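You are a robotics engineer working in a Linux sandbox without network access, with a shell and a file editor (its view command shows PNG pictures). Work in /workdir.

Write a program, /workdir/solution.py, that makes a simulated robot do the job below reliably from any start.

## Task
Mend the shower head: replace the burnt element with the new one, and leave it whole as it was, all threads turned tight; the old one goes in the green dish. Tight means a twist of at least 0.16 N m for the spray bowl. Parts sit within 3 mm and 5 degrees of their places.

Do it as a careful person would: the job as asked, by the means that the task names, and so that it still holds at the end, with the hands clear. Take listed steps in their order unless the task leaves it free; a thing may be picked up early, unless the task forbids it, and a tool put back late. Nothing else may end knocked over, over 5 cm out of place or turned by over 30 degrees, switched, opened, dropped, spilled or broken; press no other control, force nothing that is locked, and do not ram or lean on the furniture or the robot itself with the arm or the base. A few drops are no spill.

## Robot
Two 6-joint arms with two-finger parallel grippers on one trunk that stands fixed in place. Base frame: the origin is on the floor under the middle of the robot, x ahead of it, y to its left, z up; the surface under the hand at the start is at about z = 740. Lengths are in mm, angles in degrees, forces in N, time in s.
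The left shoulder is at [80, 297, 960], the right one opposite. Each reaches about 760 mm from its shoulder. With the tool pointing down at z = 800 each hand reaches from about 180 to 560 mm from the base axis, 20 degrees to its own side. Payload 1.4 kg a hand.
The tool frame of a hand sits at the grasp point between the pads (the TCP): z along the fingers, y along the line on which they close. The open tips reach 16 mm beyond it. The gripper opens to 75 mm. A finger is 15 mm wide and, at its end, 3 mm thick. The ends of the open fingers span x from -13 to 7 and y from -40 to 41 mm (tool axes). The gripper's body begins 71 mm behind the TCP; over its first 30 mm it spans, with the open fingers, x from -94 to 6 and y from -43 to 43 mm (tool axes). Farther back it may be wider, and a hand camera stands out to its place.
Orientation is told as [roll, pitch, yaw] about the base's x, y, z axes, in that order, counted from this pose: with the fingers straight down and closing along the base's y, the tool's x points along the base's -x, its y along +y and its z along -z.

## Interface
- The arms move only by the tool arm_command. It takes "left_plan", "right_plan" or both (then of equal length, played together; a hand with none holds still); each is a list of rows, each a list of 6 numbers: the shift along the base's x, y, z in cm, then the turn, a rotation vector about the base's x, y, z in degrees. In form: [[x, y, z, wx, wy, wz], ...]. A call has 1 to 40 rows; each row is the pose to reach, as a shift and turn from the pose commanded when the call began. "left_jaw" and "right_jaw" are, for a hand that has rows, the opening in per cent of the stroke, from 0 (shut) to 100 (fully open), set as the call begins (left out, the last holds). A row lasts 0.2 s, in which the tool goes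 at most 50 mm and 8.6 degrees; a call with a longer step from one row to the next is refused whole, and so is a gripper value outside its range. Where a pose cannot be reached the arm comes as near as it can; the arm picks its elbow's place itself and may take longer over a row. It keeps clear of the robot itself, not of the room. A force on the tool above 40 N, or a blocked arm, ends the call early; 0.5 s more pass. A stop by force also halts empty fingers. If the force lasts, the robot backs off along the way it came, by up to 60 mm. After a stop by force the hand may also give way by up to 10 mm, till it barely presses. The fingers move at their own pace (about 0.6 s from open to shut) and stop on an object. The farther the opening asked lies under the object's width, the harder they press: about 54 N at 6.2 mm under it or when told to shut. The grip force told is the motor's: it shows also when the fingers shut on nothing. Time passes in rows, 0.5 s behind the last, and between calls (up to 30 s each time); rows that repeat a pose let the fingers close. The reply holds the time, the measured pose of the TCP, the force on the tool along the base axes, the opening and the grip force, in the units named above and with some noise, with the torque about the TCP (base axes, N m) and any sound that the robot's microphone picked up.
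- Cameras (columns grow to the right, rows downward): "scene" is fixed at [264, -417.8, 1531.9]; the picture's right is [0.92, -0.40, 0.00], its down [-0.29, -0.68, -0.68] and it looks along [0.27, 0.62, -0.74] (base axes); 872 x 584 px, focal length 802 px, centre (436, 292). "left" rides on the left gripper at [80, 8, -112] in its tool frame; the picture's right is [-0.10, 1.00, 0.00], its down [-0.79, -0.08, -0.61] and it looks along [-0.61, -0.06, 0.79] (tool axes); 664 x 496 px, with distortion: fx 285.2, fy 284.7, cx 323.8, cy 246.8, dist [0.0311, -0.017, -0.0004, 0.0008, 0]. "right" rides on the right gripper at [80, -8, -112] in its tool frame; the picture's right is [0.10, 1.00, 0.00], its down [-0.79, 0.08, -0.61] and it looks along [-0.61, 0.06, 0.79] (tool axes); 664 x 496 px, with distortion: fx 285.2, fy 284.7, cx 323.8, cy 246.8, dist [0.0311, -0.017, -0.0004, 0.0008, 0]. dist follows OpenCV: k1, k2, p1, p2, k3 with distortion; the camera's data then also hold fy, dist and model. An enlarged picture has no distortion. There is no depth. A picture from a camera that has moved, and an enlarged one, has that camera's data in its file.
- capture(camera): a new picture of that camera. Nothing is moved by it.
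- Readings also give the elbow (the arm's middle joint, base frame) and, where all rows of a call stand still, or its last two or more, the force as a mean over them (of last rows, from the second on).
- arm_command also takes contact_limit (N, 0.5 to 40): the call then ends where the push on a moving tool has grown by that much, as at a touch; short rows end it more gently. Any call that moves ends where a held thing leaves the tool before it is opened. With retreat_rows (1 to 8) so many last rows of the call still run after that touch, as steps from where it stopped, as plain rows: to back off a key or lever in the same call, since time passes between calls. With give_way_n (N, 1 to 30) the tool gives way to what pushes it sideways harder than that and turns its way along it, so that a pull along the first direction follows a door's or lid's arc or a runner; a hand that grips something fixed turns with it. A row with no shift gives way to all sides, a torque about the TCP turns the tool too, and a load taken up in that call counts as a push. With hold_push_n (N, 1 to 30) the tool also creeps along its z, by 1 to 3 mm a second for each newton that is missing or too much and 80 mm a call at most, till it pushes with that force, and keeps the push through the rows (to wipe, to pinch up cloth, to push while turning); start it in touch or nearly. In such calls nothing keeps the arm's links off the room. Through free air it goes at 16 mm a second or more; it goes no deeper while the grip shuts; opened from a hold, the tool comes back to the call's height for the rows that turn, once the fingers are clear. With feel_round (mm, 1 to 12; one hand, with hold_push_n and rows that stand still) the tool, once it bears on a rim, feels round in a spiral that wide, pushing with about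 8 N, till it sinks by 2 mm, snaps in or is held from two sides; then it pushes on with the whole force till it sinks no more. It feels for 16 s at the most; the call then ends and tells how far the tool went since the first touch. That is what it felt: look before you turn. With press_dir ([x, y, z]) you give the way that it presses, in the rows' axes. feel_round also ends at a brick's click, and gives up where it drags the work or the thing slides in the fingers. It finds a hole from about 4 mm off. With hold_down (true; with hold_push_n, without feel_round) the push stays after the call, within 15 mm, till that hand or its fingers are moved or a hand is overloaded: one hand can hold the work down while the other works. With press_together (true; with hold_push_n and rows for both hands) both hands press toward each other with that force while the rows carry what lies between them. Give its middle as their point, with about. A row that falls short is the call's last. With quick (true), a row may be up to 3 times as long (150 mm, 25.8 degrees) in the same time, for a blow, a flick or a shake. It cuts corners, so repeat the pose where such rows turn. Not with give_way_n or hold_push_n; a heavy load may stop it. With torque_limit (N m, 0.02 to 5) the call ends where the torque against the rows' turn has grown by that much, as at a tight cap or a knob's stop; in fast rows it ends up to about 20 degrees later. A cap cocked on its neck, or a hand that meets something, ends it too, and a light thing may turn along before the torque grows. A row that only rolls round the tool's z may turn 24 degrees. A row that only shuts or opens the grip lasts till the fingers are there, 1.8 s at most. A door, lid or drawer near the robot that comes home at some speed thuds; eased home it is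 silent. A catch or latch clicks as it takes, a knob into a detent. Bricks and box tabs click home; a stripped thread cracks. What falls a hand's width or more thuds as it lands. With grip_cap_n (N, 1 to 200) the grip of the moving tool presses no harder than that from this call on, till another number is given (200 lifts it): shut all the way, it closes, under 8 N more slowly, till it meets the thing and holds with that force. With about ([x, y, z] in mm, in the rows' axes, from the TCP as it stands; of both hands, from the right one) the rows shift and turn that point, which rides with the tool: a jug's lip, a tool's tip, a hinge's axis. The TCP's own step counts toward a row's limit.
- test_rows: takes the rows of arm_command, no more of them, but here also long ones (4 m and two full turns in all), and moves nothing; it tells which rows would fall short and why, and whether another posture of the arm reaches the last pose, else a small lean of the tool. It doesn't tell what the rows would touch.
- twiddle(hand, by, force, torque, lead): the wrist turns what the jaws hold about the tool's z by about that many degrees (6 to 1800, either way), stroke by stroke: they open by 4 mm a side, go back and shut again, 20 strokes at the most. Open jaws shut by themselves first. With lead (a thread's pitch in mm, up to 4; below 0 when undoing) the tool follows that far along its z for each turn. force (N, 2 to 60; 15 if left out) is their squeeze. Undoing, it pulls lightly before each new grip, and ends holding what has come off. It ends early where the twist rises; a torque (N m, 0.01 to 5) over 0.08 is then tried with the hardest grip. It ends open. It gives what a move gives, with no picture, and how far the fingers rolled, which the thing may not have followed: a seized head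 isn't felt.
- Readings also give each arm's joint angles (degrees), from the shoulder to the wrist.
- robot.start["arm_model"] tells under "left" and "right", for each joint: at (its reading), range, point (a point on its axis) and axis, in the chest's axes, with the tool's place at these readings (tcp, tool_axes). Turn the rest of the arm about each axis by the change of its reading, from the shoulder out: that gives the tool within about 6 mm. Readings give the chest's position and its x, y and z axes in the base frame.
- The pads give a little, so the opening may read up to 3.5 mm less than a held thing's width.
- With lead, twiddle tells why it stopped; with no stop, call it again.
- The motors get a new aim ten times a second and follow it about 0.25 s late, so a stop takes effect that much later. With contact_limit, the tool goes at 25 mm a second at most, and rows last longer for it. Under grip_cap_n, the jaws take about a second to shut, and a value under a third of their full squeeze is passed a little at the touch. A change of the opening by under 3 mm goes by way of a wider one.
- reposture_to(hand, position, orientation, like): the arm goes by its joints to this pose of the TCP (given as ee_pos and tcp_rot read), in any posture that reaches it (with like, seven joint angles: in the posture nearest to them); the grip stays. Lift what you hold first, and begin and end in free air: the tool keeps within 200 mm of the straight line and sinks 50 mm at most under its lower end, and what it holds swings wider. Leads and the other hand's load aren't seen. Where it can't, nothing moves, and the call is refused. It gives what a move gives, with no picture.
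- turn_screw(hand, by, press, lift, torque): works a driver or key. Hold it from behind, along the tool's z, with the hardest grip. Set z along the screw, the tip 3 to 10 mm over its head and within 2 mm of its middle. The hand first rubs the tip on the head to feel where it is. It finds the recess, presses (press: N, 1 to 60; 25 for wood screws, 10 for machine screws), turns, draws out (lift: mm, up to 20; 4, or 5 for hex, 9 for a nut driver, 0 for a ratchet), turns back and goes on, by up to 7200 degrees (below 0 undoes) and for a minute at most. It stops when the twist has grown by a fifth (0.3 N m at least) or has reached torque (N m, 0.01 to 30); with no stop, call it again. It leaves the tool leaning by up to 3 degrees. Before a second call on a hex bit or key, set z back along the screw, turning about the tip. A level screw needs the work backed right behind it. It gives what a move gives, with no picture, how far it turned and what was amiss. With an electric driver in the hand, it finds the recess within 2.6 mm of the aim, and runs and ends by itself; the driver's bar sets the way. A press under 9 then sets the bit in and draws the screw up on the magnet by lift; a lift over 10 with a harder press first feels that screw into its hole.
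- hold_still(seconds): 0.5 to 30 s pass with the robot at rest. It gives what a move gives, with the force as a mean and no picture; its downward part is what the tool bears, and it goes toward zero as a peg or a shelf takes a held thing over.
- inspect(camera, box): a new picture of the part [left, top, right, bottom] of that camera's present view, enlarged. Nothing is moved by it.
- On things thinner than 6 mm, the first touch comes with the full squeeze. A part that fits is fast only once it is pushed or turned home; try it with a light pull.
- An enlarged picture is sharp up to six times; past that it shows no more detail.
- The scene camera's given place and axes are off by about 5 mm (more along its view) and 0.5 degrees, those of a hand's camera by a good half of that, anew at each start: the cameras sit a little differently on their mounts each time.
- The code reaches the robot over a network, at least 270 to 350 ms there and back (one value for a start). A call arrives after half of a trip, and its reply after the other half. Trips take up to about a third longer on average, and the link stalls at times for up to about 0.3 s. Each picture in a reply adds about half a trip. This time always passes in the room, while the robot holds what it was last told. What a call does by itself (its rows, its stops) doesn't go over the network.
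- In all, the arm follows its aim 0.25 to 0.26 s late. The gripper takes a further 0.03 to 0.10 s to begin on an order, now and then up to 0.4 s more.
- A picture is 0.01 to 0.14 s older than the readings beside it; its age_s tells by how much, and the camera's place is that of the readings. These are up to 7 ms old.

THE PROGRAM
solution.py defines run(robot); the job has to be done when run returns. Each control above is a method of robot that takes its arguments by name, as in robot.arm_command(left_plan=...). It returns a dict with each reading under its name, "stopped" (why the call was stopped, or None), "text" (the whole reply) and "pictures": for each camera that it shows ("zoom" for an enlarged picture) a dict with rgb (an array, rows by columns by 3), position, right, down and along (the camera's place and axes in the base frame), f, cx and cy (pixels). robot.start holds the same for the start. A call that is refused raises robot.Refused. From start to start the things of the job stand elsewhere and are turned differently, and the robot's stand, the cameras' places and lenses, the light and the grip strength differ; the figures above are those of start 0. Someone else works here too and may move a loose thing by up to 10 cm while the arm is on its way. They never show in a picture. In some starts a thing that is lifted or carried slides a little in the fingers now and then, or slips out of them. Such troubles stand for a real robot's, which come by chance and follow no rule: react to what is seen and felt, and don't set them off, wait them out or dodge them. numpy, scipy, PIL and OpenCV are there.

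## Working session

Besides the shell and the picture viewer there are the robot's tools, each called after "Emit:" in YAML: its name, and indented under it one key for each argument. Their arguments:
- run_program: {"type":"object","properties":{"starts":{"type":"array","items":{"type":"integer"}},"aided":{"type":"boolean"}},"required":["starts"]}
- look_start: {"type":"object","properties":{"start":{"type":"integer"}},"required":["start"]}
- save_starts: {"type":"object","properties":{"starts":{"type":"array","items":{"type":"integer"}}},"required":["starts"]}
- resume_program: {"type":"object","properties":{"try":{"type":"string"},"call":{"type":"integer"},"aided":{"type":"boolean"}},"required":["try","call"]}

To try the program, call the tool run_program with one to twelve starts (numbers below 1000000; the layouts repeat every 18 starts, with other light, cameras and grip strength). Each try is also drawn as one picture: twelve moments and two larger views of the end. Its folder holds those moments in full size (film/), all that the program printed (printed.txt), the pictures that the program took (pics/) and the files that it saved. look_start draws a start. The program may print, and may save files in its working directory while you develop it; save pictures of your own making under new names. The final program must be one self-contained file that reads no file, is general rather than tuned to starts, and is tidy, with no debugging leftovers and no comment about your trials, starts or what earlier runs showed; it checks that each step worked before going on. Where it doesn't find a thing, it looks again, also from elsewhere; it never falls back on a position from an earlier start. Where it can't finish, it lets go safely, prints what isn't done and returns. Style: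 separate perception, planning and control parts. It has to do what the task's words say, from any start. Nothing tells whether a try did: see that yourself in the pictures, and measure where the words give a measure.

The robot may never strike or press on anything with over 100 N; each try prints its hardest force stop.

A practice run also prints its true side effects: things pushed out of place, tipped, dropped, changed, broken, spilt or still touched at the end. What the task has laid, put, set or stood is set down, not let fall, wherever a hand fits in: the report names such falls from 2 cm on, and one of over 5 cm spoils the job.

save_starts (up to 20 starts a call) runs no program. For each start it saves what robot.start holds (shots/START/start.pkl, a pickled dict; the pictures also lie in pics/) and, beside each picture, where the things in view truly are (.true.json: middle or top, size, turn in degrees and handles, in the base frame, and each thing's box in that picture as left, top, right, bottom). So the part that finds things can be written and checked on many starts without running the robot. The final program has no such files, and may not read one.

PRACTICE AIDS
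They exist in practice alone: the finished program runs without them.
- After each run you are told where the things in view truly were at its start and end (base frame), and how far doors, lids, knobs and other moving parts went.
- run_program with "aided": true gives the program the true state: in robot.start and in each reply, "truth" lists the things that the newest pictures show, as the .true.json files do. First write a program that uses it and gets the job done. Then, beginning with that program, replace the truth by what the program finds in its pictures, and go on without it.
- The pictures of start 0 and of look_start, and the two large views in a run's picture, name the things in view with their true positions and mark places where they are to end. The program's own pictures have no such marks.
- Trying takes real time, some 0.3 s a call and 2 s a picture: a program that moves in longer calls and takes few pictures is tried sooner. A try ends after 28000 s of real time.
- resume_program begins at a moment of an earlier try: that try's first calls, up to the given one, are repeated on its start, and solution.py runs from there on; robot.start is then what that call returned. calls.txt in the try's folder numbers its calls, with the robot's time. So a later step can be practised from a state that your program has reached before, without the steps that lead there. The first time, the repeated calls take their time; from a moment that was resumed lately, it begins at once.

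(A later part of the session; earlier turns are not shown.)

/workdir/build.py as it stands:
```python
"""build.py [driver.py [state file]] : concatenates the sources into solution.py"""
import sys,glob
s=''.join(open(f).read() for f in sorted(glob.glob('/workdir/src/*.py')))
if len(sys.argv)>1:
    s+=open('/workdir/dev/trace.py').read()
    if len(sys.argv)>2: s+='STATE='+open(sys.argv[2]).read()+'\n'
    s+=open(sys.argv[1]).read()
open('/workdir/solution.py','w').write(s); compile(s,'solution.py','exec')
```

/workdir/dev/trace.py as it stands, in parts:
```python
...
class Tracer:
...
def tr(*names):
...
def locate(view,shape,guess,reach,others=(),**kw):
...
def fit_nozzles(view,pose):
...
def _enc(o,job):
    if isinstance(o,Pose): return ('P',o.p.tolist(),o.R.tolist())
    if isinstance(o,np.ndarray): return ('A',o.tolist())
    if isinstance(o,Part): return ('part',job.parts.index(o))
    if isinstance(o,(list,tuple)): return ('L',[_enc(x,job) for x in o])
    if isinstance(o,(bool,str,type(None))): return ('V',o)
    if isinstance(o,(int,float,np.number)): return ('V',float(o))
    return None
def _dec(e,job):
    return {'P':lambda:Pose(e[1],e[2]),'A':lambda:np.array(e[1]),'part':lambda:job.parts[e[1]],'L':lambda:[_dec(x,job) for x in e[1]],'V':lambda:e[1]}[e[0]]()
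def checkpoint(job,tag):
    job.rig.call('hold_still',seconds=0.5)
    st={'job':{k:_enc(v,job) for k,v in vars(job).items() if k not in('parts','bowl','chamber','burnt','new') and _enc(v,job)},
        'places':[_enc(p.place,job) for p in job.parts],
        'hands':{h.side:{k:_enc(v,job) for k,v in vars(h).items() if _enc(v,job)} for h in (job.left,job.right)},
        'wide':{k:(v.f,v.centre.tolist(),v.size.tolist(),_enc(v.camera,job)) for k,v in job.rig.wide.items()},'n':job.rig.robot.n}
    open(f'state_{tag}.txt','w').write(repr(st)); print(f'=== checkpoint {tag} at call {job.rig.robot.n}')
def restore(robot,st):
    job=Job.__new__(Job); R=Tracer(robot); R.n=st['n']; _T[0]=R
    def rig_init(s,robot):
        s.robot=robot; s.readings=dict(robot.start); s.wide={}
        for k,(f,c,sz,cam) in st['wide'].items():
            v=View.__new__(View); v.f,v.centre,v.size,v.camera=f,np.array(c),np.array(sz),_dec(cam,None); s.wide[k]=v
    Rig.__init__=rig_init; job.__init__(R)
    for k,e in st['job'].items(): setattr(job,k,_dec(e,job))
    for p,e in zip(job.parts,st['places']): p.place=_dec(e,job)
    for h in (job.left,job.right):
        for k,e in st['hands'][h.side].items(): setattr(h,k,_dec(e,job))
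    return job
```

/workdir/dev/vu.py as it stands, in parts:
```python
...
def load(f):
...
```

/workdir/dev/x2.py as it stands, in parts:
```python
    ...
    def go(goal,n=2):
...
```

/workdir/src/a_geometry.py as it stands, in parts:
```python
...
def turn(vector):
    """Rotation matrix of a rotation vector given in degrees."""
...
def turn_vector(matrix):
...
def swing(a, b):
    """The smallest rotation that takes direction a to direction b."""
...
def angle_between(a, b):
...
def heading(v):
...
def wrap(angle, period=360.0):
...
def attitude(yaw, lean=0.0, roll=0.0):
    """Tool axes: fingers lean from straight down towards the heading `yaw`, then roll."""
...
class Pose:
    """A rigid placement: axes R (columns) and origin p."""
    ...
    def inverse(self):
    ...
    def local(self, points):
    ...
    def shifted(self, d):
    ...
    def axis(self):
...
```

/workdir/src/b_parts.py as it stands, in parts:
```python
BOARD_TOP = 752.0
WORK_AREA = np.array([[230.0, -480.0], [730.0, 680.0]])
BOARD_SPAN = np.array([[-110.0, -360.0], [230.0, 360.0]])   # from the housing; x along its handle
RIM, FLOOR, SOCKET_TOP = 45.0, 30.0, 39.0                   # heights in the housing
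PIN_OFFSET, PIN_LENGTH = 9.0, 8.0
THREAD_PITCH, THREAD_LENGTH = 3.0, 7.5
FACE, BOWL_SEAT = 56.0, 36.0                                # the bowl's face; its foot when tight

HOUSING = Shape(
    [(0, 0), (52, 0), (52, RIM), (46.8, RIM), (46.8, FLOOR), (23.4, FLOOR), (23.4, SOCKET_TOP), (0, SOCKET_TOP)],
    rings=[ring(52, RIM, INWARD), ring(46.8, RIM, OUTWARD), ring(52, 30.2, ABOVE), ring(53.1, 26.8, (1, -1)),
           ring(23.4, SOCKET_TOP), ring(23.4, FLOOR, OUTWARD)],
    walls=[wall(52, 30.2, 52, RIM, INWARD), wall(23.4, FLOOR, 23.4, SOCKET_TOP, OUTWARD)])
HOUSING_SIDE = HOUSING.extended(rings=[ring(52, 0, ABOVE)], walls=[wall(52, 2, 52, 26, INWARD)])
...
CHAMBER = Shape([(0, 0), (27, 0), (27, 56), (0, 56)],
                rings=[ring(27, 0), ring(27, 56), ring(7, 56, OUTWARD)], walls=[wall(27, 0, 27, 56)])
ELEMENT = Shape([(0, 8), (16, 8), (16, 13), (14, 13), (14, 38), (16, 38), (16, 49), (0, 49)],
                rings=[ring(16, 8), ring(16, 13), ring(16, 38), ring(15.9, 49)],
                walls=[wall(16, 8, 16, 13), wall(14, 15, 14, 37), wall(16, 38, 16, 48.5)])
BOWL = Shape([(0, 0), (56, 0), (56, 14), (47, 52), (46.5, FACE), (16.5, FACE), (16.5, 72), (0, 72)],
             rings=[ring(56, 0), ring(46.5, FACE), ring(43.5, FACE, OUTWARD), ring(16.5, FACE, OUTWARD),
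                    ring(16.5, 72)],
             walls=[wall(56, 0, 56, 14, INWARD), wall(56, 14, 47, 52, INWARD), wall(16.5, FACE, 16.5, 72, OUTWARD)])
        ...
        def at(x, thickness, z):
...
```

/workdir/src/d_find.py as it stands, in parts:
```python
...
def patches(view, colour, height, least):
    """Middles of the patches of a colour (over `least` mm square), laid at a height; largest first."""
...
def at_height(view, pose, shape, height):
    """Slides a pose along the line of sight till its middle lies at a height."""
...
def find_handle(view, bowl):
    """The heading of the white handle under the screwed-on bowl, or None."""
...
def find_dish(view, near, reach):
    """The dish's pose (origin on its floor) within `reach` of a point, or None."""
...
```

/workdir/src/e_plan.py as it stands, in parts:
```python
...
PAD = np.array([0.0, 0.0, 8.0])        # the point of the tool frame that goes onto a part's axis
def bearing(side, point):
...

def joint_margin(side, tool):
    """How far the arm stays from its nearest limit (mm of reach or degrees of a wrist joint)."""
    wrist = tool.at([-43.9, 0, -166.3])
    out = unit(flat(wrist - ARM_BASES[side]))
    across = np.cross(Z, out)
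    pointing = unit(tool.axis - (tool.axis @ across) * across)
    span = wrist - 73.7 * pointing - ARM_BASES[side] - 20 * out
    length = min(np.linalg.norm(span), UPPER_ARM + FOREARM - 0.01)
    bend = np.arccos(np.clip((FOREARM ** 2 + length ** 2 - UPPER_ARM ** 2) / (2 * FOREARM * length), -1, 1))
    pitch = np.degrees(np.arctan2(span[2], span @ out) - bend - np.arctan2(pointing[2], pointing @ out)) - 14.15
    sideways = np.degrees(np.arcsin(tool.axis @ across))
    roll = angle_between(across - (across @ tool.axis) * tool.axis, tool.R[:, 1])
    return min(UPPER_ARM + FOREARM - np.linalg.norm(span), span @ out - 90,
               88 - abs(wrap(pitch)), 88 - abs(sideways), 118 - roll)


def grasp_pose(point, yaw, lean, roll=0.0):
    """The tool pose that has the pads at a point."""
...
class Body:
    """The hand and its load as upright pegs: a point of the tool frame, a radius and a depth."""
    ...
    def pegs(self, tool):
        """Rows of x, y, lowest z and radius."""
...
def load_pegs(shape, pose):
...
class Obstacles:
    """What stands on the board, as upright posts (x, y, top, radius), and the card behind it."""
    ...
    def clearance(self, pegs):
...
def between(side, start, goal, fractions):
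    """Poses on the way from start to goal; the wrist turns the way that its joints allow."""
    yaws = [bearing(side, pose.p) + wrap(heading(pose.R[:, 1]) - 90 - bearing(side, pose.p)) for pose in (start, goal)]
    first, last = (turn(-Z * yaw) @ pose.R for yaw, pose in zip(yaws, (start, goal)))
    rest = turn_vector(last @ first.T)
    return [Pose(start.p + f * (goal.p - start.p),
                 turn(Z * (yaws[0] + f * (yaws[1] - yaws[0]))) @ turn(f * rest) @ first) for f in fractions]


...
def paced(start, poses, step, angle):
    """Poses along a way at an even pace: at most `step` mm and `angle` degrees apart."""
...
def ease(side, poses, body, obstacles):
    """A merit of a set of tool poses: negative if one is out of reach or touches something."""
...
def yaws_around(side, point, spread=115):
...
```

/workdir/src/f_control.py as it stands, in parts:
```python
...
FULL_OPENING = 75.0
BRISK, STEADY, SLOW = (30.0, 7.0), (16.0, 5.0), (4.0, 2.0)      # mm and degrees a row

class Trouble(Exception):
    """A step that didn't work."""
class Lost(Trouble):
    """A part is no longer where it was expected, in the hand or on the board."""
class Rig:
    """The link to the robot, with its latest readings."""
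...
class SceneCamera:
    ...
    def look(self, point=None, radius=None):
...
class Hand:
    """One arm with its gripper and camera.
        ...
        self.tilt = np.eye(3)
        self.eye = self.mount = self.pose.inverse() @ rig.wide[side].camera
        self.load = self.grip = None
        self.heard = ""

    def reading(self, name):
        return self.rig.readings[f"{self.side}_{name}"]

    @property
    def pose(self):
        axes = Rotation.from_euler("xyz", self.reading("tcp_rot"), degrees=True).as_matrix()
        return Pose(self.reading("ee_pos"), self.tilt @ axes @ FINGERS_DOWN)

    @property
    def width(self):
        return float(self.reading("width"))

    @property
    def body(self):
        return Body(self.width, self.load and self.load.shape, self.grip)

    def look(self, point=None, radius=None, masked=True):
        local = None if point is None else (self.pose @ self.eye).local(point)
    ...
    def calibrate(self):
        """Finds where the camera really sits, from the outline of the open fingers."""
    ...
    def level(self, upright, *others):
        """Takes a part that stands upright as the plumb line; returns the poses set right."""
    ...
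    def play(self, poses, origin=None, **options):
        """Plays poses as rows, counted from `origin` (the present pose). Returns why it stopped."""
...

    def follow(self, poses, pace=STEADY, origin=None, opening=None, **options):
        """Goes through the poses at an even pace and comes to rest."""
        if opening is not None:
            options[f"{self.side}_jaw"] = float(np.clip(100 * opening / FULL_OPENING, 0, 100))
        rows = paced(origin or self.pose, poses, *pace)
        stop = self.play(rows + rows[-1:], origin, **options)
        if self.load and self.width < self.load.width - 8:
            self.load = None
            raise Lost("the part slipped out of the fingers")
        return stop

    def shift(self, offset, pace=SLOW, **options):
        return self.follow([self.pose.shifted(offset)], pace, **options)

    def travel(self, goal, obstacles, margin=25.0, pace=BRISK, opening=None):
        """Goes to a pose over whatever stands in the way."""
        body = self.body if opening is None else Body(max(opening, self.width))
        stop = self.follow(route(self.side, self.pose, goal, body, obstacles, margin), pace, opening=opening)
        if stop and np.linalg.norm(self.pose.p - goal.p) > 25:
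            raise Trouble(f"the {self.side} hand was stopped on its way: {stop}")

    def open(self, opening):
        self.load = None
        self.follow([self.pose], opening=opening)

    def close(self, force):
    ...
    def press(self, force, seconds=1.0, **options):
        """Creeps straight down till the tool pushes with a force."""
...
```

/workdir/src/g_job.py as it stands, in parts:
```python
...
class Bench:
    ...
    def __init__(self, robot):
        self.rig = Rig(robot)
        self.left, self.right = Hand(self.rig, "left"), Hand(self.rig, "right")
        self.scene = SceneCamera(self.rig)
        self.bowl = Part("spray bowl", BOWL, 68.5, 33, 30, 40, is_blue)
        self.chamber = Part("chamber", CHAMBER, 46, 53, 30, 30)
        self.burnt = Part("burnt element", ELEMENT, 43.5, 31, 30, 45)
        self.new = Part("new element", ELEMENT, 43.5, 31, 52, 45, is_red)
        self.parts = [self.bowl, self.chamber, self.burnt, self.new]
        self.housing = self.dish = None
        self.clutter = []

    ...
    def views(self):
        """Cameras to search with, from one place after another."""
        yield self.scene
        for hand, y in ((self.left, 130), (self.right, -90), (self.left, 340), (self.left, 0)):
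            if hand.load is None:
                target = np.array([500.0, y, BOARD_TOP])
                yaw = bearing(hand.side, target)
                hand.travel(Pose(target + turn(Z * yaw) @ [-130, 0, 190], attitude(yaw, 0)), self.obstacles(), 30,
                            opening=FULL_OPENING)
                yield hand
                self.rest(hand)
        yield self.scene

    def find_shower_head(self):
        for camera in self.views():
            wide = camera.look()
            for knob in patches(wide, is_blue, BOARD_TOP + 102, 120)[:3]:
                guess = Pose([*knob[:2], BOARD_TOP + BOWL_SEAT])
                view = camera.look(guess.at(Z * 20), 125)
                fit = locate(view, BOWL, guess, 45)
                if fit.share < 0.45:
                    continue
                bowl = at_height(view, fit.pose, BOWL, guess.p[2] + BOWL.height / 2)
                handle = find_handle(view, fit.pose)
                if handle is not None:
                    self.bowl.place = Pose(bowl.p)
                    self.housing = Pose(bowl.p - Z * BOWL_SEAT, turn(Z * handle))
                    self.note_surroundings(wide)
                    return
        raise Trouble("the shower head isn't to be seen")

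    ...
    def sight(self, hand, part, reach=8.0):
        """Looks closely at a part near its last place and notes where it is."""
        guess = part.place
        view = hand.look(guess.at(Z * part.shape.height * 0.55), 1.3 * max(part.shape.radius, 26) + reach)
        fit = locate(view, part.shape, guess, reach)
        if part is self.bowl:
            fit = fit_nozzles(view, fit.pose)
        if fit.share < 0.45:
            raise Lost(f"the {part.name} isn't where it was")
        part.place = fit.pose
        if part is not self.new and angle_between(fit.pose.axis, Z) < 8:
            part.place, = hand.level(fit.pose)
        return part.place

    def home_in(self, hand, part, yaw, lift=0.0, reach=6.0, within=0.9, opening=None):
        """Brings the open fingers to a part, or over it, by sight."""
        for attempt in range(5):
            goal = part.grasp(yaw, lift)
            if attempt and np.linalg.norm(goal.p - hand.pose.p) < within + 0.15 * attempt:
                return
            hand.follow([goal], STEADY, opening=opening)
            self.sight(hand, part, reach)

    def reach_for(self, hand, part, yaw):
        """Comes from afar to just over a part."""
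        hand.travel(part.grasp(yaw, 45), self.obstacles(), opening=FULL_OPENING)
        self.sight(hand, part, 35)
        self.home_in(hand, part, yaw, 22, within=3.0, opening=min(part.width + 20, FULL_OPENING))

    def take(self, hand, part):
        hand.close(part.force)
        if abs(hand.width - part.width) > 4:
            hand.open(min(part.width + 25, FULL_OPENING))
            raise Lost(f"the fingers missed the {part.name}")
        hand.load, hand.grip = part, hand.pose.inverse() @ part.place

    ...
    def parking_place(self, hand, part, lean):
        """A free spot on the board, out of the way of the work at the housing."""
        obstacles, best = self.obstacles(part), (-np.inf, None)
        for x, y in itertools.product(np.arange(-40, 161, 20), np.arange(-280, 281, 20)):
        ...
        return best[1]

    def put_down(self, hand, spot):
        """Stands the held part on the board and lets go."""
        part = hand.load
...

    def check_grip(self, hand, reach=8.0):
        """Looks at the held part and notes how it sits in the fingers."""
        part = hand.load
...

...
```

View /workdir/pics/m.png

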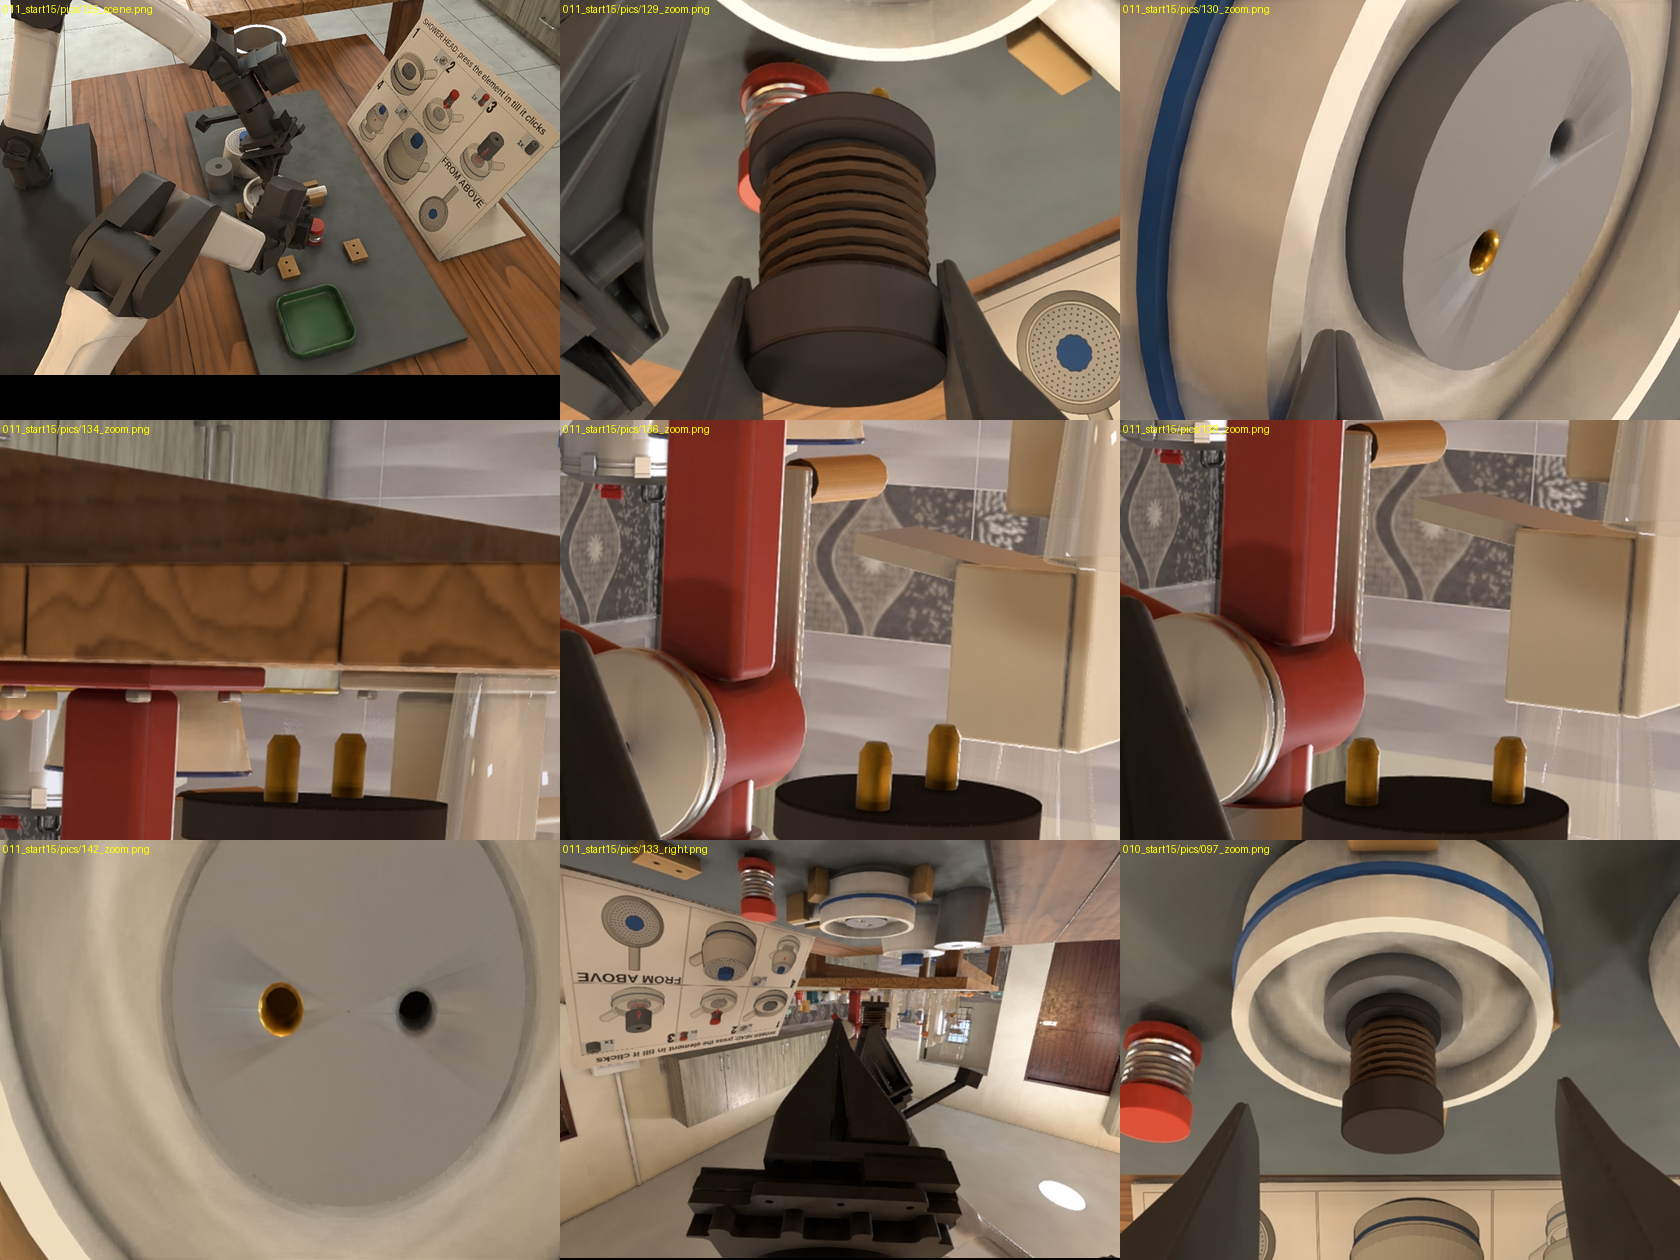

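```bash
cd /workdir && python - <<'EOF'
import re
p='src/f_control.py'; s=open(p).read()
old=s[s.index("    def follow(self"):s.index("    def shift(self")]
new='''    def follow(self, *legs, pace=STEADY, origin=None, opening=None, **options):
        """Goes along legs, each a list of poses, at an even pace and comes to rest."""
        if opening is not None:
            options[f"{self.side}_jaw"] = float(np.clip(100 * opening / FULL_OPENING, 0, 100))
        rows = [origin or self.pose]
        for leg in legs:
            rows += paced(rows[-1], leg, *pace)
        stop = self.play(rows[1:] + rows[-1:], origin, **options)
        if self.load and self.width < self.load.width - 8:
            part, self.load = self.load, None
            part.lose(self.pose @ self.grip)
            raise Lost(f"the {part.name} slipped out of the fingers")
        return stop

    def hop(self, goal, **options):
        """Goes to a pose nearby, always from above: the joints' friction then acts alike each time."""
        start = self.pose
        top = max(start.p[2], goal.p[2] + HOP)
        over = goal.shifted(Z * (top - goal.p[2]))
        return self.follow([start.shifted(Z * (top - start.p[2]))], [over], [goal], pace=GENTLE, **options)

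'''
s=s.replace(old,new)
s=s.replace("BRISK, STEADY, SLOW = (30.0, 7.0), (16.0, 5.0), (4.0, 2.0)      # mm and degrees a row",
"BRISK, STEADY, GENTLE = (30.0, 7.0), (16.0, 5.0), (6.0, 3.0)      # mm and degrees a row\nHOP = 10.0")
s=s.replace('''    def shift(self, offset, pace=SLOW, **options):
        return self.follow([self.pose.shifted(offset)], pace, **options)''','''    def shift(self, offset, pace=GENTLE, **options):
        return self.follow([self.pose.shifted(offset)], pace=pace, **options)''')
s=s.replace("obstacles, margin), pace, opening=opening)","obstacles, margin), pace=pace, opening=opening)")
open(p,'w').write(s)
p='src/b_parts.py'; s=open(p).read()
s=s.replace("PIN_OFFSET, PIN_LENGTH = 9.0, 8.0\n","PIN_OFFSET, PIN_LENGTH = 9.0, 8.0\nELEMENT_SEAT = SOCKET_TOP - PIN_LENGTH\n")
open(p,'w').write(s)
EOF
cat > src/g_bench.py <<'EOF'


# ======================================================================================
# Handling: finding, taking and putting down parts
# ======================================================================================

class Part:
    """A part: its shape, how it is held, and where it was last seen."""

    def __init__(self, name, shape, hold=0.0, width=0.0, lean=30.0, force=40.0, colour=None):
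        self.name, self.shape, self.colour = name, shape, colour
        self.hold, self.width, self.lean, self.force = hold, width, lean, force
        self.place, self.missing = None, False

    def lose(self, last_place):
        self.place, self.missing = last_place, True

    def grasp(self, yaw, lift=0.0, lean=None):
        return grasp_pose(self.place.at(Z * self.hold) + Z * lift, yaw, self.lean if lean is None else lean)


class Bench:
    """Both hands and what they know of the work board."""

    def __init__(self, robot):
        self.rig = Rig(robot)
        self.left, self.right = Hand(self.rig, "left"), Hand(self.rig, "right")
        self.scene = SceneCamera(self.rig)
        self.housing = Part("housing", HOUSING)
        self.bowl = Part("spray bowl", BOWL, hold=69.5, width=33, lean=32, colour=is_blue)
        self.chamber = Part("chamber", CHAMBER, hold=46, width=53, force=30)
        self.burnt = Part("burnt element", ELEMENT, hold=43.5, width=31, force=45)
        self.new = Part("new element", ELEMENT, hold=43.5, width=31, lean=54, force=45, colour=is_red)
        self.parts = [self.bowl, self.chamber, self.burnt, self.new]
        self.dish = None
        self.clutter = []

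    def obstacles(self, *without):
        posts = [(*point[:2], BOARD_TOP + 12, 28) for point in self.clutter]
        housing = self.housing.place
        if housing:
            posts += [(*housing.p[:2], BOARD_TOP + RIM, 53), (*housing.p[:2], BOARD_TOP + 31, 74),
                      (*housing.at(X * 95)[:2], BOARD_TOP + 33, 32)]
        else:
            posts += [(*WORK_AREA.mean(0), BOARD_TOP + 115, 600)]
        if self.dish:
            posts += [(*self.dish.at([x, y, 0])[:2], BOARD_TOP + 22, 34) for x in (-28, 28) for y in (-28, 28)]
        for part in self.parts:
            if part.place and part not in (*without, self.left.load, self.right.load):
                droop = part.shape.radius * np.hypot(*part.place.axis[:2])
                posts += [(*(part.place.at(Z * h) + Z * droop), part.shape.radius) for h in (0, part.shape.height)]
        return Obstacles(posts, housing)

    def rest(self, hand):
        outward = 1 if hand is self.left else -1
        hand.tilt = np.eye(3)
        hand.travel(Pose([165, 500 * outward, 960], attitude(60 * outward, 5)), self.obstacles(), 30,
                    opening=FULL_OPENING)

    def views(self):
        """Cameras to search with, from one place after another."""
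        yield self.scene
        for hand, y in ((self.left, 130), (self.right, -90), (self.left, 340), (self.left, 0)):
            if hand.load is None:
                target = np.array([500.0, y, BOARD_TOP])
                yaw = bearing(hand.side, target)
                hand.travel(Pose(target + turn(Z * yaw) @ [-130, 0, 190], attitude(yaw, 0)), self.obstacles(), 30,
                            opening=FULL_OPENING)
                yield hand
                self.rest(hand)
        yield self.scene

    def find_shower_head(self):
        for camera in self.views():
            wide = camera.look()
            for knob in patches(wide, is_blue, BOARD_TOP + 102, 120)[:3]:
                guess = Pose([*knob[:2], BOARD_TOP + BOWL_SEAT])
                view = camera.look(guess.at(Z * 20), 125)
                fit = locate(view, BOWL, guess, 45)
                if fit.share < 0.4:
                    continue
                bowl = at_height(view, fit.pose, BOWL, guess.p[2] + BOWL.height / 2)
                handle = find_handle(view, fit.pose)
                if handle is not None:
                    self.bowl.place = Pose(bowl.p)
                    self.housing.place = Pose(bowl.p - Z * BOWL_SEAT, turn(Z * handle))
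                    self.note_surroundings(wide)
                    return
        raise Trouble("the shower head isn't to be seen")

    def note_surroundings(self, wide):
        low, high = BOARD_SPAN + [[30, 30], [-30, -30]]
        wood = patches(wide, is_wood, BOARD_TOP + 8, 400)
        on_board = [self.housing.place.local(point)[:2] for point in wood]
        self.clutter = [point for point, at in zip(wood, on_board) if np.all((at > low) & (at < high))]
        for point in patches(wide, is_green, BOARD_TOP + 16, 1500)[:1]:
            self.dish = find_dish(wide, point, 45).pose
        for point in patches(wide, is_red, BOARD_TOP + 38, 80)[:1]:
            self.new.place = Pose([*point[:2], BOARD_TOP])

    def close_look(self, hand, part, guess, reach, **options):
        """Fits a part's shape in an enlarged picture of the place where it should be."""
        view = hand.look(guess.at(Z * part.shape.height * 0.55), 1.3 * max(part.shape.radius, 26) + reach)
        if hand.load is part:
            guess = hand.pose @ hand.grip
        fit = locate(view, part.shape, guess, reach, **options)
        return fit_nozzles(view, fit.pose) if part is self.bowl else fit

    def sight(self, hand, part, reach=8.0):
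        """Looks closely at a part near its last place and notes where it is."""
        fit = self.close_look(hand, part, part.place, reach)
        if fit.share < 0.4:
            part.lose(part.place)
            raise Lost(f"the {part.name} isn't where it was")
        part.place = fit.pose
        if part is not self.new and angle_between(fit.pose.axis, Z) < 8:
            part.place, = hand.level(fit.pose)
        return part.place

    def check_grip(self, hand, reach=8.0):
        """Looks at the held part and notes how it sits in the fingers."""
        fit = self.close_look(hand, hand.load, hand.pose @ hand.grip, reach, sway=(10, 10, 0.01))
        if fit.share > 0.4:
            hand.grip = hand.pose.inverse() @ fit.pose
        return fit.share > 0.4

    def home_in(self, hand, part, yaw, lift=0.0, within=1.5, lean=None, opening=None):
        """Brings the open fingers to a part, or over it, by sight."""
        for attempt in range(5):
            goal = part.grasp(yaw, lift, lean)
            if attempt and np.linalg.norm(goal.p - hand.pose.p) < within + 0.2 * attempt:
                return
            hand.hop(goal, opening=opening)
            self.sight(hand, part)

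    def reach_for(self, hand, part, yaw, lean=None):
        """Comes from afar to just over a part."""
        hand.travel(part.grasp(yaw, 45, lean), self.obstacles(), opening=FULL_OPENING)
        self.sight(hand, part, 35)
        self.home_in(hand, part, yaw, 20, 3.0, lean, min(part.width + 24, FULL_OPENING))

    def take(self, hand, part):
        hand.close(part.force)
        if abs(hand.width - part.width) > 4:
            self.let_go(hand, part)
            part.lose(part.place)
            raise Lost(f"the fingers missed the {part.name}")
        hand.load, hand.grip = part, hand.pose.inverse() @ part.place

    def let_go(self, hand, part, lift=30.0):
        hand.open(min(part.width + 24, FULL_OPENING))
        hand.shift(Z * lift, STEADY)

    def best_yaw(self, hand, part, yaws=None, lean=None):
        body, obstacles = Body(part.width + 24), self.obstacles(part)
        yaws = yaws_around(hand.side, part.place.p) if yaws is None else yaws
        merits = [ease(hand.side, [part.grasp(yaw, lift, lean) for lift in (0, 45)], body, obstacles)
                  - abs(yaw - bearing(hand.side, part.place.p)) / 200 for yaw in yaws]
        return yaws[int(np.argmax(merits))]

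    def fetch(self, hand, part):
        """Takes hold of a part that stands somewhere."""
        if hand.load is not part:
            yaw = self.best_yaw(hand, part)
            self.reach_for(hand, part, yaw)
            self.home_in(hand, part, yaw)
            self.take(hand, part)

    def parking_place(self, hand, part):
        """A free spot on the board, out of the way of the work at the housing."""
        obstacles, best = self.obstacles(part), (-np.inf, None)
        for x, y in itertools.product(np.arange(-40, 161, 20), np.arange(-280, 281, 20)):
            spot = self.housing.place.at([x, y, 0]) * [1, 1, 0] + Z * BOARD_TOP
            room = obstacles.clearance(load_pegs(part.shape, Pose(spot)))
            tool = grasp_pose(spot + Z * part.hold, bearing(hand.side, spot), part.lean)
            merit = (min(room - 55, 0) + min(np.hypot(x, y) - part.shape.radius - 175, 0) - np.hypot(x, y) / 20
                     + min(joint_margin(hand.side, tool) - 35, 0)
                     + min(obstacles.clearance(hand.body.pegs(tool)) - 30, 0))
            best = max(best, (merit, spot), key=lambda item: item[0])
        return best[1]

    def put_down(self, hand, spot):
        """Stands the held part on the board and lets go."""
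        part, yaw = hand.load, bearing(hand.side, spot)
        hand.travel(hand.upright_at(spot + Z * 16, yaw), self.obstacles(), 14, STEADY)
        self.check_grip(hand)
        hand.follow([hand.upright_at(spot + Z * 10, yaw)], pace=GENTLE)
        hand.press(3, 2.0)
        part.place = hand.pose @ hand.grip
        self.let_go(hand, part)
        self.sight(hand, part, 10)
EOF
cat > src/h_job.py <<'EOF'


# ======================================================================================
# The job
# ======================================================================================

STROKE = 120.0
FULL_THREAD = 360 * THREAD_LENGTH / THREAD_PITCH


class Job(Bench):
    def prepare(self):
        for hand in (self.right, self.left):
            self.rest(hand)
        self.find_shower_head()
        for hand in (self.left, self.right):
            hand.calibrate()

    def stroke_yaws(self):
        """The yaws, from first to last in the undoing sense, over which the hand turns the bowl."""
        yaws = yaws_around("left", self.housing.place.p)
        margins = np.array([joint_margin("left", self.bowl.grasp(yaw, 10)) for yaw in yaws])
        count = int(STROKE / 5) + 1
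        first = int(np.argmax([margins[k:k + count].min() for k in range(len(yaws) - count + 1)]))
        return np.linspace(yaws[first], yaws[first] + STROKE, 5)

    def rehearse(self, yaws):
        """Swings the open hand round the knob; returns the commands that keep it truly centred."""
        hand, way = self.left, []
        self.home_in(hand, self.bowl, yaws[0], 14, 3.0)
        aim = hand.pose
        for k, yaw in enumerate(yaws):
            if k:
                arc = [aim.turned(turn(Z * a), aim.at(PAD)) for a in np.linspace(0, yaw - yaws[k - 1], 7)]
                hand.follow(arc, origin=aim)
                aim = arc[-1]
                self.sight(hand, self.bowl, 10)
            wanted = self.bowl.grasp(yaw, 14)
            way.append(Pose(aim.p + wanted.p - hand.pose.p, wanted.R @ hand.pose.R.T @ aim.R))
        return way

    def swing_back(self, way):
        """Lets go of the knob and swings the hand, lifted clear, to the start of a way."""
        hand = self.left
        self.bowl.place = hand.pose @ hand.grip
        hand.open(self.bowl.width + 24)
        yaw = heading(way[0].R[:, 1]) - 90
        lifted = hand.pose.shifted(Z * 22)
        arc = [lifted.turned(turn(Z * a), lifted.at(PAD)) for a in np.linspace(0, yaw - hand.yaw, 20)]
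        hand.follow([lifted], arc, [self.bowl.grasp(yaw, 12)], pace=(8.0, BRISK[1]))
        self.sight(hand, self.bowl, 10)

    def watch(self):
        """Brings the right camera to where it sees the side of the housing."""
        place = self.housing.place
        yaw = bearing("right", place.p)
        eye = Pose(place.p + turn(Z * yaw) @ [-350, 0, 290], attitude(yaw, 36) @ self.right.eye.R)
        self.right.travel(eye @ self.right.eye.inverse(), self.obstacles(), opening=0)
        self.watched = place

    def see_joint(self, height, reach=10.0):
        """The housing and the bowl, expected at a height over it, as the right camera sees both."""
        hand = self.right
        view = hand.look(self.watched.at(Z * (height + 60) / 2), (height + 60) / 2 + 25 + reach)
        bowl = fit_nozzles(view, locate(view, BOWL, Pose(self.watched.p + Z * height), reach).pose)
        if bowl.share < 0.4:
            raise Trouble("the right camera can't make out the bowl")
        guess = self.watched if reach <= 15 else Pose(bowl.pose.at(-Z * height), bowl.pose.R)
        housing = locate(view, HOUSING_SIDE, guess, 12, [(BOWL, bowl.pose)], sway=(5, 1, 0.01))
        self.watched, bowl = hand.level(housing.pose, bowl.pose)
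        return self.watched, bowl

    def unscrew_bowl(self):
        hand, bowl = self.left, self.bowl
        self.watch()
        self.see_joint(BOWL_SEAT, 45)
        self.yaws = self.stroke_yaws()
        self.reach_for(hand, bowl, self.yaws[-1])
        self.tightening = self.rehearse(self.yaws[::-1])
        self.undoing = self.rehearse(self.yaws)
        checkpoint(self, "rehearsed")
        self.undo_strokes()

    def undo_strokes(self):
        hand, bowl = self.left, self.bowl
        turned = 0.0
        hand.grip = hand.pose.inverse() @ bowl.place
        self.swing_back(self.undoing)
        while turned < FULL_THREAD + 4 * STROKE:
            self.home_in(hand, bowl, self.yaws[0])
            spin = bowl.place.yaw
            self.take(hand, bowl)
            hand.turn_along(self.undoing, 1.0, THREAD_PITCH * STROKE / 360)
            tr("bowl", "housing")
            if turned + STROKE > FULL_THREAD:
                checkpoint(self, "last")
                hand.shift(Z * 13)
                housing, lifted = self.see_joint(BOWL_SEAT + THREAD_LENGTH + 10, 14)
                tr("bowl", "housing"); print("gap", housing.local(lifted.p))
                if housing.local(lifted.p)[2] > BOWL_SEAT + THREAD_LENGTH + 4:
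                    return
                hand.shift(-Z * 13)
            self.swing_back(self.undoing)
            turned += STROKE + wrap(bowl.place.yaw - spin - STROKE)
            print("turned", turned)
        raise Trouble("the spray bowl doesn't come off")
EOF
rm src/g_job.py
python - <<'EOF'
p='/workdir/src/f_control.py'; s=open(p).read()
s=s.replace('''    @property
    def width(self):''','''    @property
    def yaw(self):
        """The heading of the fingers, counted the way that the wrist can turn."""
        return tool_yaw(self.side, self.pose)

    @property
    def width(self):''')
s=s.replace('''    def open(self, opening):''','''    def turn_along(self, way, share, rise, **options):
        """Turns the hand round a knob along the first share of a rehearsed way, rising meanwhile."""
        poses = []
        for f in np.linspace(0, share * (len(way) - 1), 40):
            k = min(int(f), len(way) - 2)
            a, b = way[k], way[k + 1]
            axes = turn((f - k) * turn_vector(b.R @ a.R.T)) @ a.R
            pad = a.at(PAD) + (f - k) * (b.at(PAD) - a.at(PAD)) + Z * rise * f / (len(way) - 1)
            poses.append(Pose(pad - axes @ PAD, axes))
        return self.follow(poses[1:], origin=poses[0], **options)

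    def upright_at(self, foot, yaw):
        """The tool pose that holds the load upright with its foot at a point."""
        held = self.pose @ self.grip
        return Pose(foot, turn(Z * (yaw - self.yaw)) @ swing(held.axis, Z) @ held.R) @ self.grip.inverse()

    def open(self, opening):''')
open(p,'w').write(s)
p='/workdir/src/e_plan.py'; s=open(p).read()
s=s.replace('''def joint_margin(''','''def tool_yaw(side, tool):
    """The heading of a tool pose, within half a turn of the arm's own."""
    return bearing(side, tool.p) + wrap(heading(tool.R[:, 1]) - 90 - bearing(side, tool.p))


def joint_margin(''')
s=s.replace("yaws = [bearing(side, pose.p) + wrap(heading(pose.R[:, 1]) - 90 - bearing(side, pose.p)) for pose in (start, goal)]","yaws = [tool_yaw(side, pose) for pose in (start, goal)]")
open(p,'w').write(s)
p='/workdir/src/h_job.py'; s=open(p).read()
s=s.replace("yaw = heading(way[0].R[:, 1]) - 90","yaw = tool_yaw(hand.side, way[0])")
open(p,'w').write(s)
p='/workdir/dev/trace.py'; s=open(p).read()
s=s.replace("if isinstance(o,Part): return ('part',job.parts.index(o))","if isinstance(o,Part): return ('part',(job.parts+[job.housing]).index(o))")
s=s.replace("'part':lambda:job.parts[e[1]]","'part':lambda:(job.parts+[job.housing])[e[1]]")
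s=s.replace("if k not in('parts','bowl','chamber','burnt','new')","if k not in('parts','bowl','chamber','burnt','new','housing')")
s=s.replace("'places':[_enc(p.place,job) for p in job.parts]","'places':[_enc(p.place,job) for p in job.parts+[job.housing]]")
s=s.replace("for p,e in zip(job.parts,st['places'])","for p,e in zip(job.parts+[job.housing],st['places'])")
open(p,'w').write(s)
EOF
cat > dev/x1.py <<'EOF'
def run(robot):
    j=Job(Tracer(robot)); j.prepare(); L=j.left
    j.unscrew_bowl()
    checkpoint(j,'free')
    L.follow([L.upright_at((L.pose@L.grip).p+Z*45,bearing('left',L.pose.p))])
    j.put_down(L,j.parking_place(L,j.bowl)); tr('bowl','housing')
    checkpoint(j,'parked')
    j.chamber.place=j.housing.place.shifted(Z*FLOOR); j.burnt.place=j.housing.place.shifted(Z*ELEMENT_SEAT)
    j.fetch(L,j.chamber); tr('chamber','housing')
    L.shift(Z*60); tr('chamber','housing')
    j.put_down(L,j.parking_place(L,j.chamber)); tr('chamber','housing')
    checkpoint(j,'open')
EOF
python build.py dev/x1.py
```

```text
(no output)
```

Emit:
run_program:
  starts: [14]
  aided: true

```text
start 14: the program crashed; ended at 325 s after 143 calls; force stops 0; side effects: shower chamber on the floor; picture: runs/018_start14/film.png
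truly, at the start (base frame, mm): new element middle [433.0, -92.0, 776.0], turned 23.0 degrees; spray bowl middle [525.0, 40.0, 824.0], turned -90.0 degrees; scrap dish top [525.0, -225.0, 756.0], turned -90.0 degrees; green dish middle [525.0, -225.0, 763.0], turned -90.0 degrees; shower housing middle [556.0, 40.0, 774.0], turned -90.0 degrees; shower work board middle [585.0, 40.0, 761.0], turned -90.0 degrees
truly, at the end (base frame, mm): new element middle [433.0, -92.0, 776.0], turned 23.0 degrees; spray bowl middle [555.0, 215.0, 788.0], turned 131.0 degrees; burnt element middle [175.0, 426.0, 756.0], turned 142.0 degrees; scrap dish top [525.0, -225.0, 756.0], turned -90.0 degrees; shower work board middle [585.0, 40.0, 761.0], turned -90.0 degrees; shower housing middle [557.0, 41.0, 779.0], turned -89.0 degrees; shower leaflet middle [878.0, 32.0, 873.0], turned -92.0 degrees; green dish middle [525.0, -225.0, 763.0], turned -90.0 degrees
3.1] d=[ 0.9 -3.1  0.4] tilt=[-0.   0.1 57.3] yaw=-29.1 share=0.60 n=128
      TRUE [('spray bowl', [521.0, 37.0, 838.0], 148.0, 0), ('shower housing', [556.0, 39.0, 774.0], -90.0, 0)]
gap [-2.1 -3.7 49.9]
[135] t=307.4 hold left   {'seconds': 0.5} -> p=[516.6, 29.5, 881.2] r=[-3.1, -33.5, 31.6] F=[-1.9, 1.3, -1.6] Tz=0.0 w=32.8 g=34.3 
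=== checkpoint free at call 135
[136] t=311.1 arm_ left 14 [  1.6   3.   45.1   1.6   1.9 -60.5]  -> p=[517.7, 31.9, 922.7] r=[-1.3, -31.4, -28.4] F=[1.9, -1.5, -1.4] Tz=0.03 w=32.8 g=35.1 
[137] t=315.8 arm_ left 18 [111.2 200.5 -79.6  -0.4  -1.2  22.4]  -> p=[628.6, 226.7, 850.2] r=[-2.3, -33.6, -6.3] F=[-6.8, 1.0, -0.6] Tz=0.02 w=35.1 g=34.0 ['heard: pop']
[138] inspect {'camera': 'left', 'box': [122, 26, 524, 326]}
      fit BOWL p=[623.  223.7 776.3] d=[-10.6  -2.9   1.1] tilt=[ 3.7  2.7 57.1] yaw=171.8 share=0.13 n=48
      dots p=[609.7 234.2 790.3] tilt=[22.3 -6.9] yaw=140.7 share=0.03 n=3
[139] t=318.6 arm_ left 4 [  0.5   5.6 -13.1   0.9   1.1   1. ]  -> p=[635.8, 226.8, 846.9] r=[-3.2, -34.1, -5.5] F=[-6.5, -0.8, 5.8] Tz=-0.03 w=34.9 g=32.7 ['heard: thud, thud']
[140] t=321.5 arm_ left 10 [0. 0. 0. 0. 0. 0.] {'hold_push_n': 3.0, 'press_dir': [0, 0, -1]} -> p=[636.5, 226.6, 847.5] r=[-3.2, -34.2, -5.5] F=[-4.9, -0.2, 3.5] Tz=-0.02 w=35.0 g=33.2 
[141] t=322.9 arm_ left 2 [0. 0. 0. 0. 0. 0.] {'left_jaw': 76.0} -> p=[630.1, 234.0, 840.9] r=[-1.1, -32.3, -5.7] F=[-5.6, 1.1, 0.3] Tz=0.0 w=56.7 g=0.1 
[142] t=324.4 arm_ left 3 [ 0.  0. 30.  0.  0.  0.]  -> p=[630.5, 235.2, 865.0] r=[-1.1, -31.7, -5.8] F=[2.4, 0.4, -0.6] Tz=0.0 w=56.7 g=0.1 
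[143] inspect {'camera': 'left', 'box': [119, 20, 495, 301]}
      fit BOWL p=[634.9 221.5 766. ] d=[-7.6 -3.8 -6.5] tilt=[ 0.5  1.  57.3] yaw=172.2 share=0.08 n=34
      dots p=[633.3 228.2 767. ] tilt=[-3.5 -7.2] yaw=172.4 share=0.02 n=2
Traceback (most recent call last):
  File "solution.py", line 1255, in run
    j.put_down(L,j.parking_place(L,j.bowl)); tr('bowl','housing')
    ~~~~~~~~~~^^^^^^^^^^^^^^^^^^^^^^^^^^^^^
  File "solution.py", line 1065, in put_down
    self.sight(hand, part, 10)
    ~~~~~~~~~~^^^^^^^^^^^^^^^^
  File "solution.py", line 988, in sight
    raise Lost(f"the {part.name} isn't where it was")
<run_path>.Lost: the spray bowl isn't where it was
```

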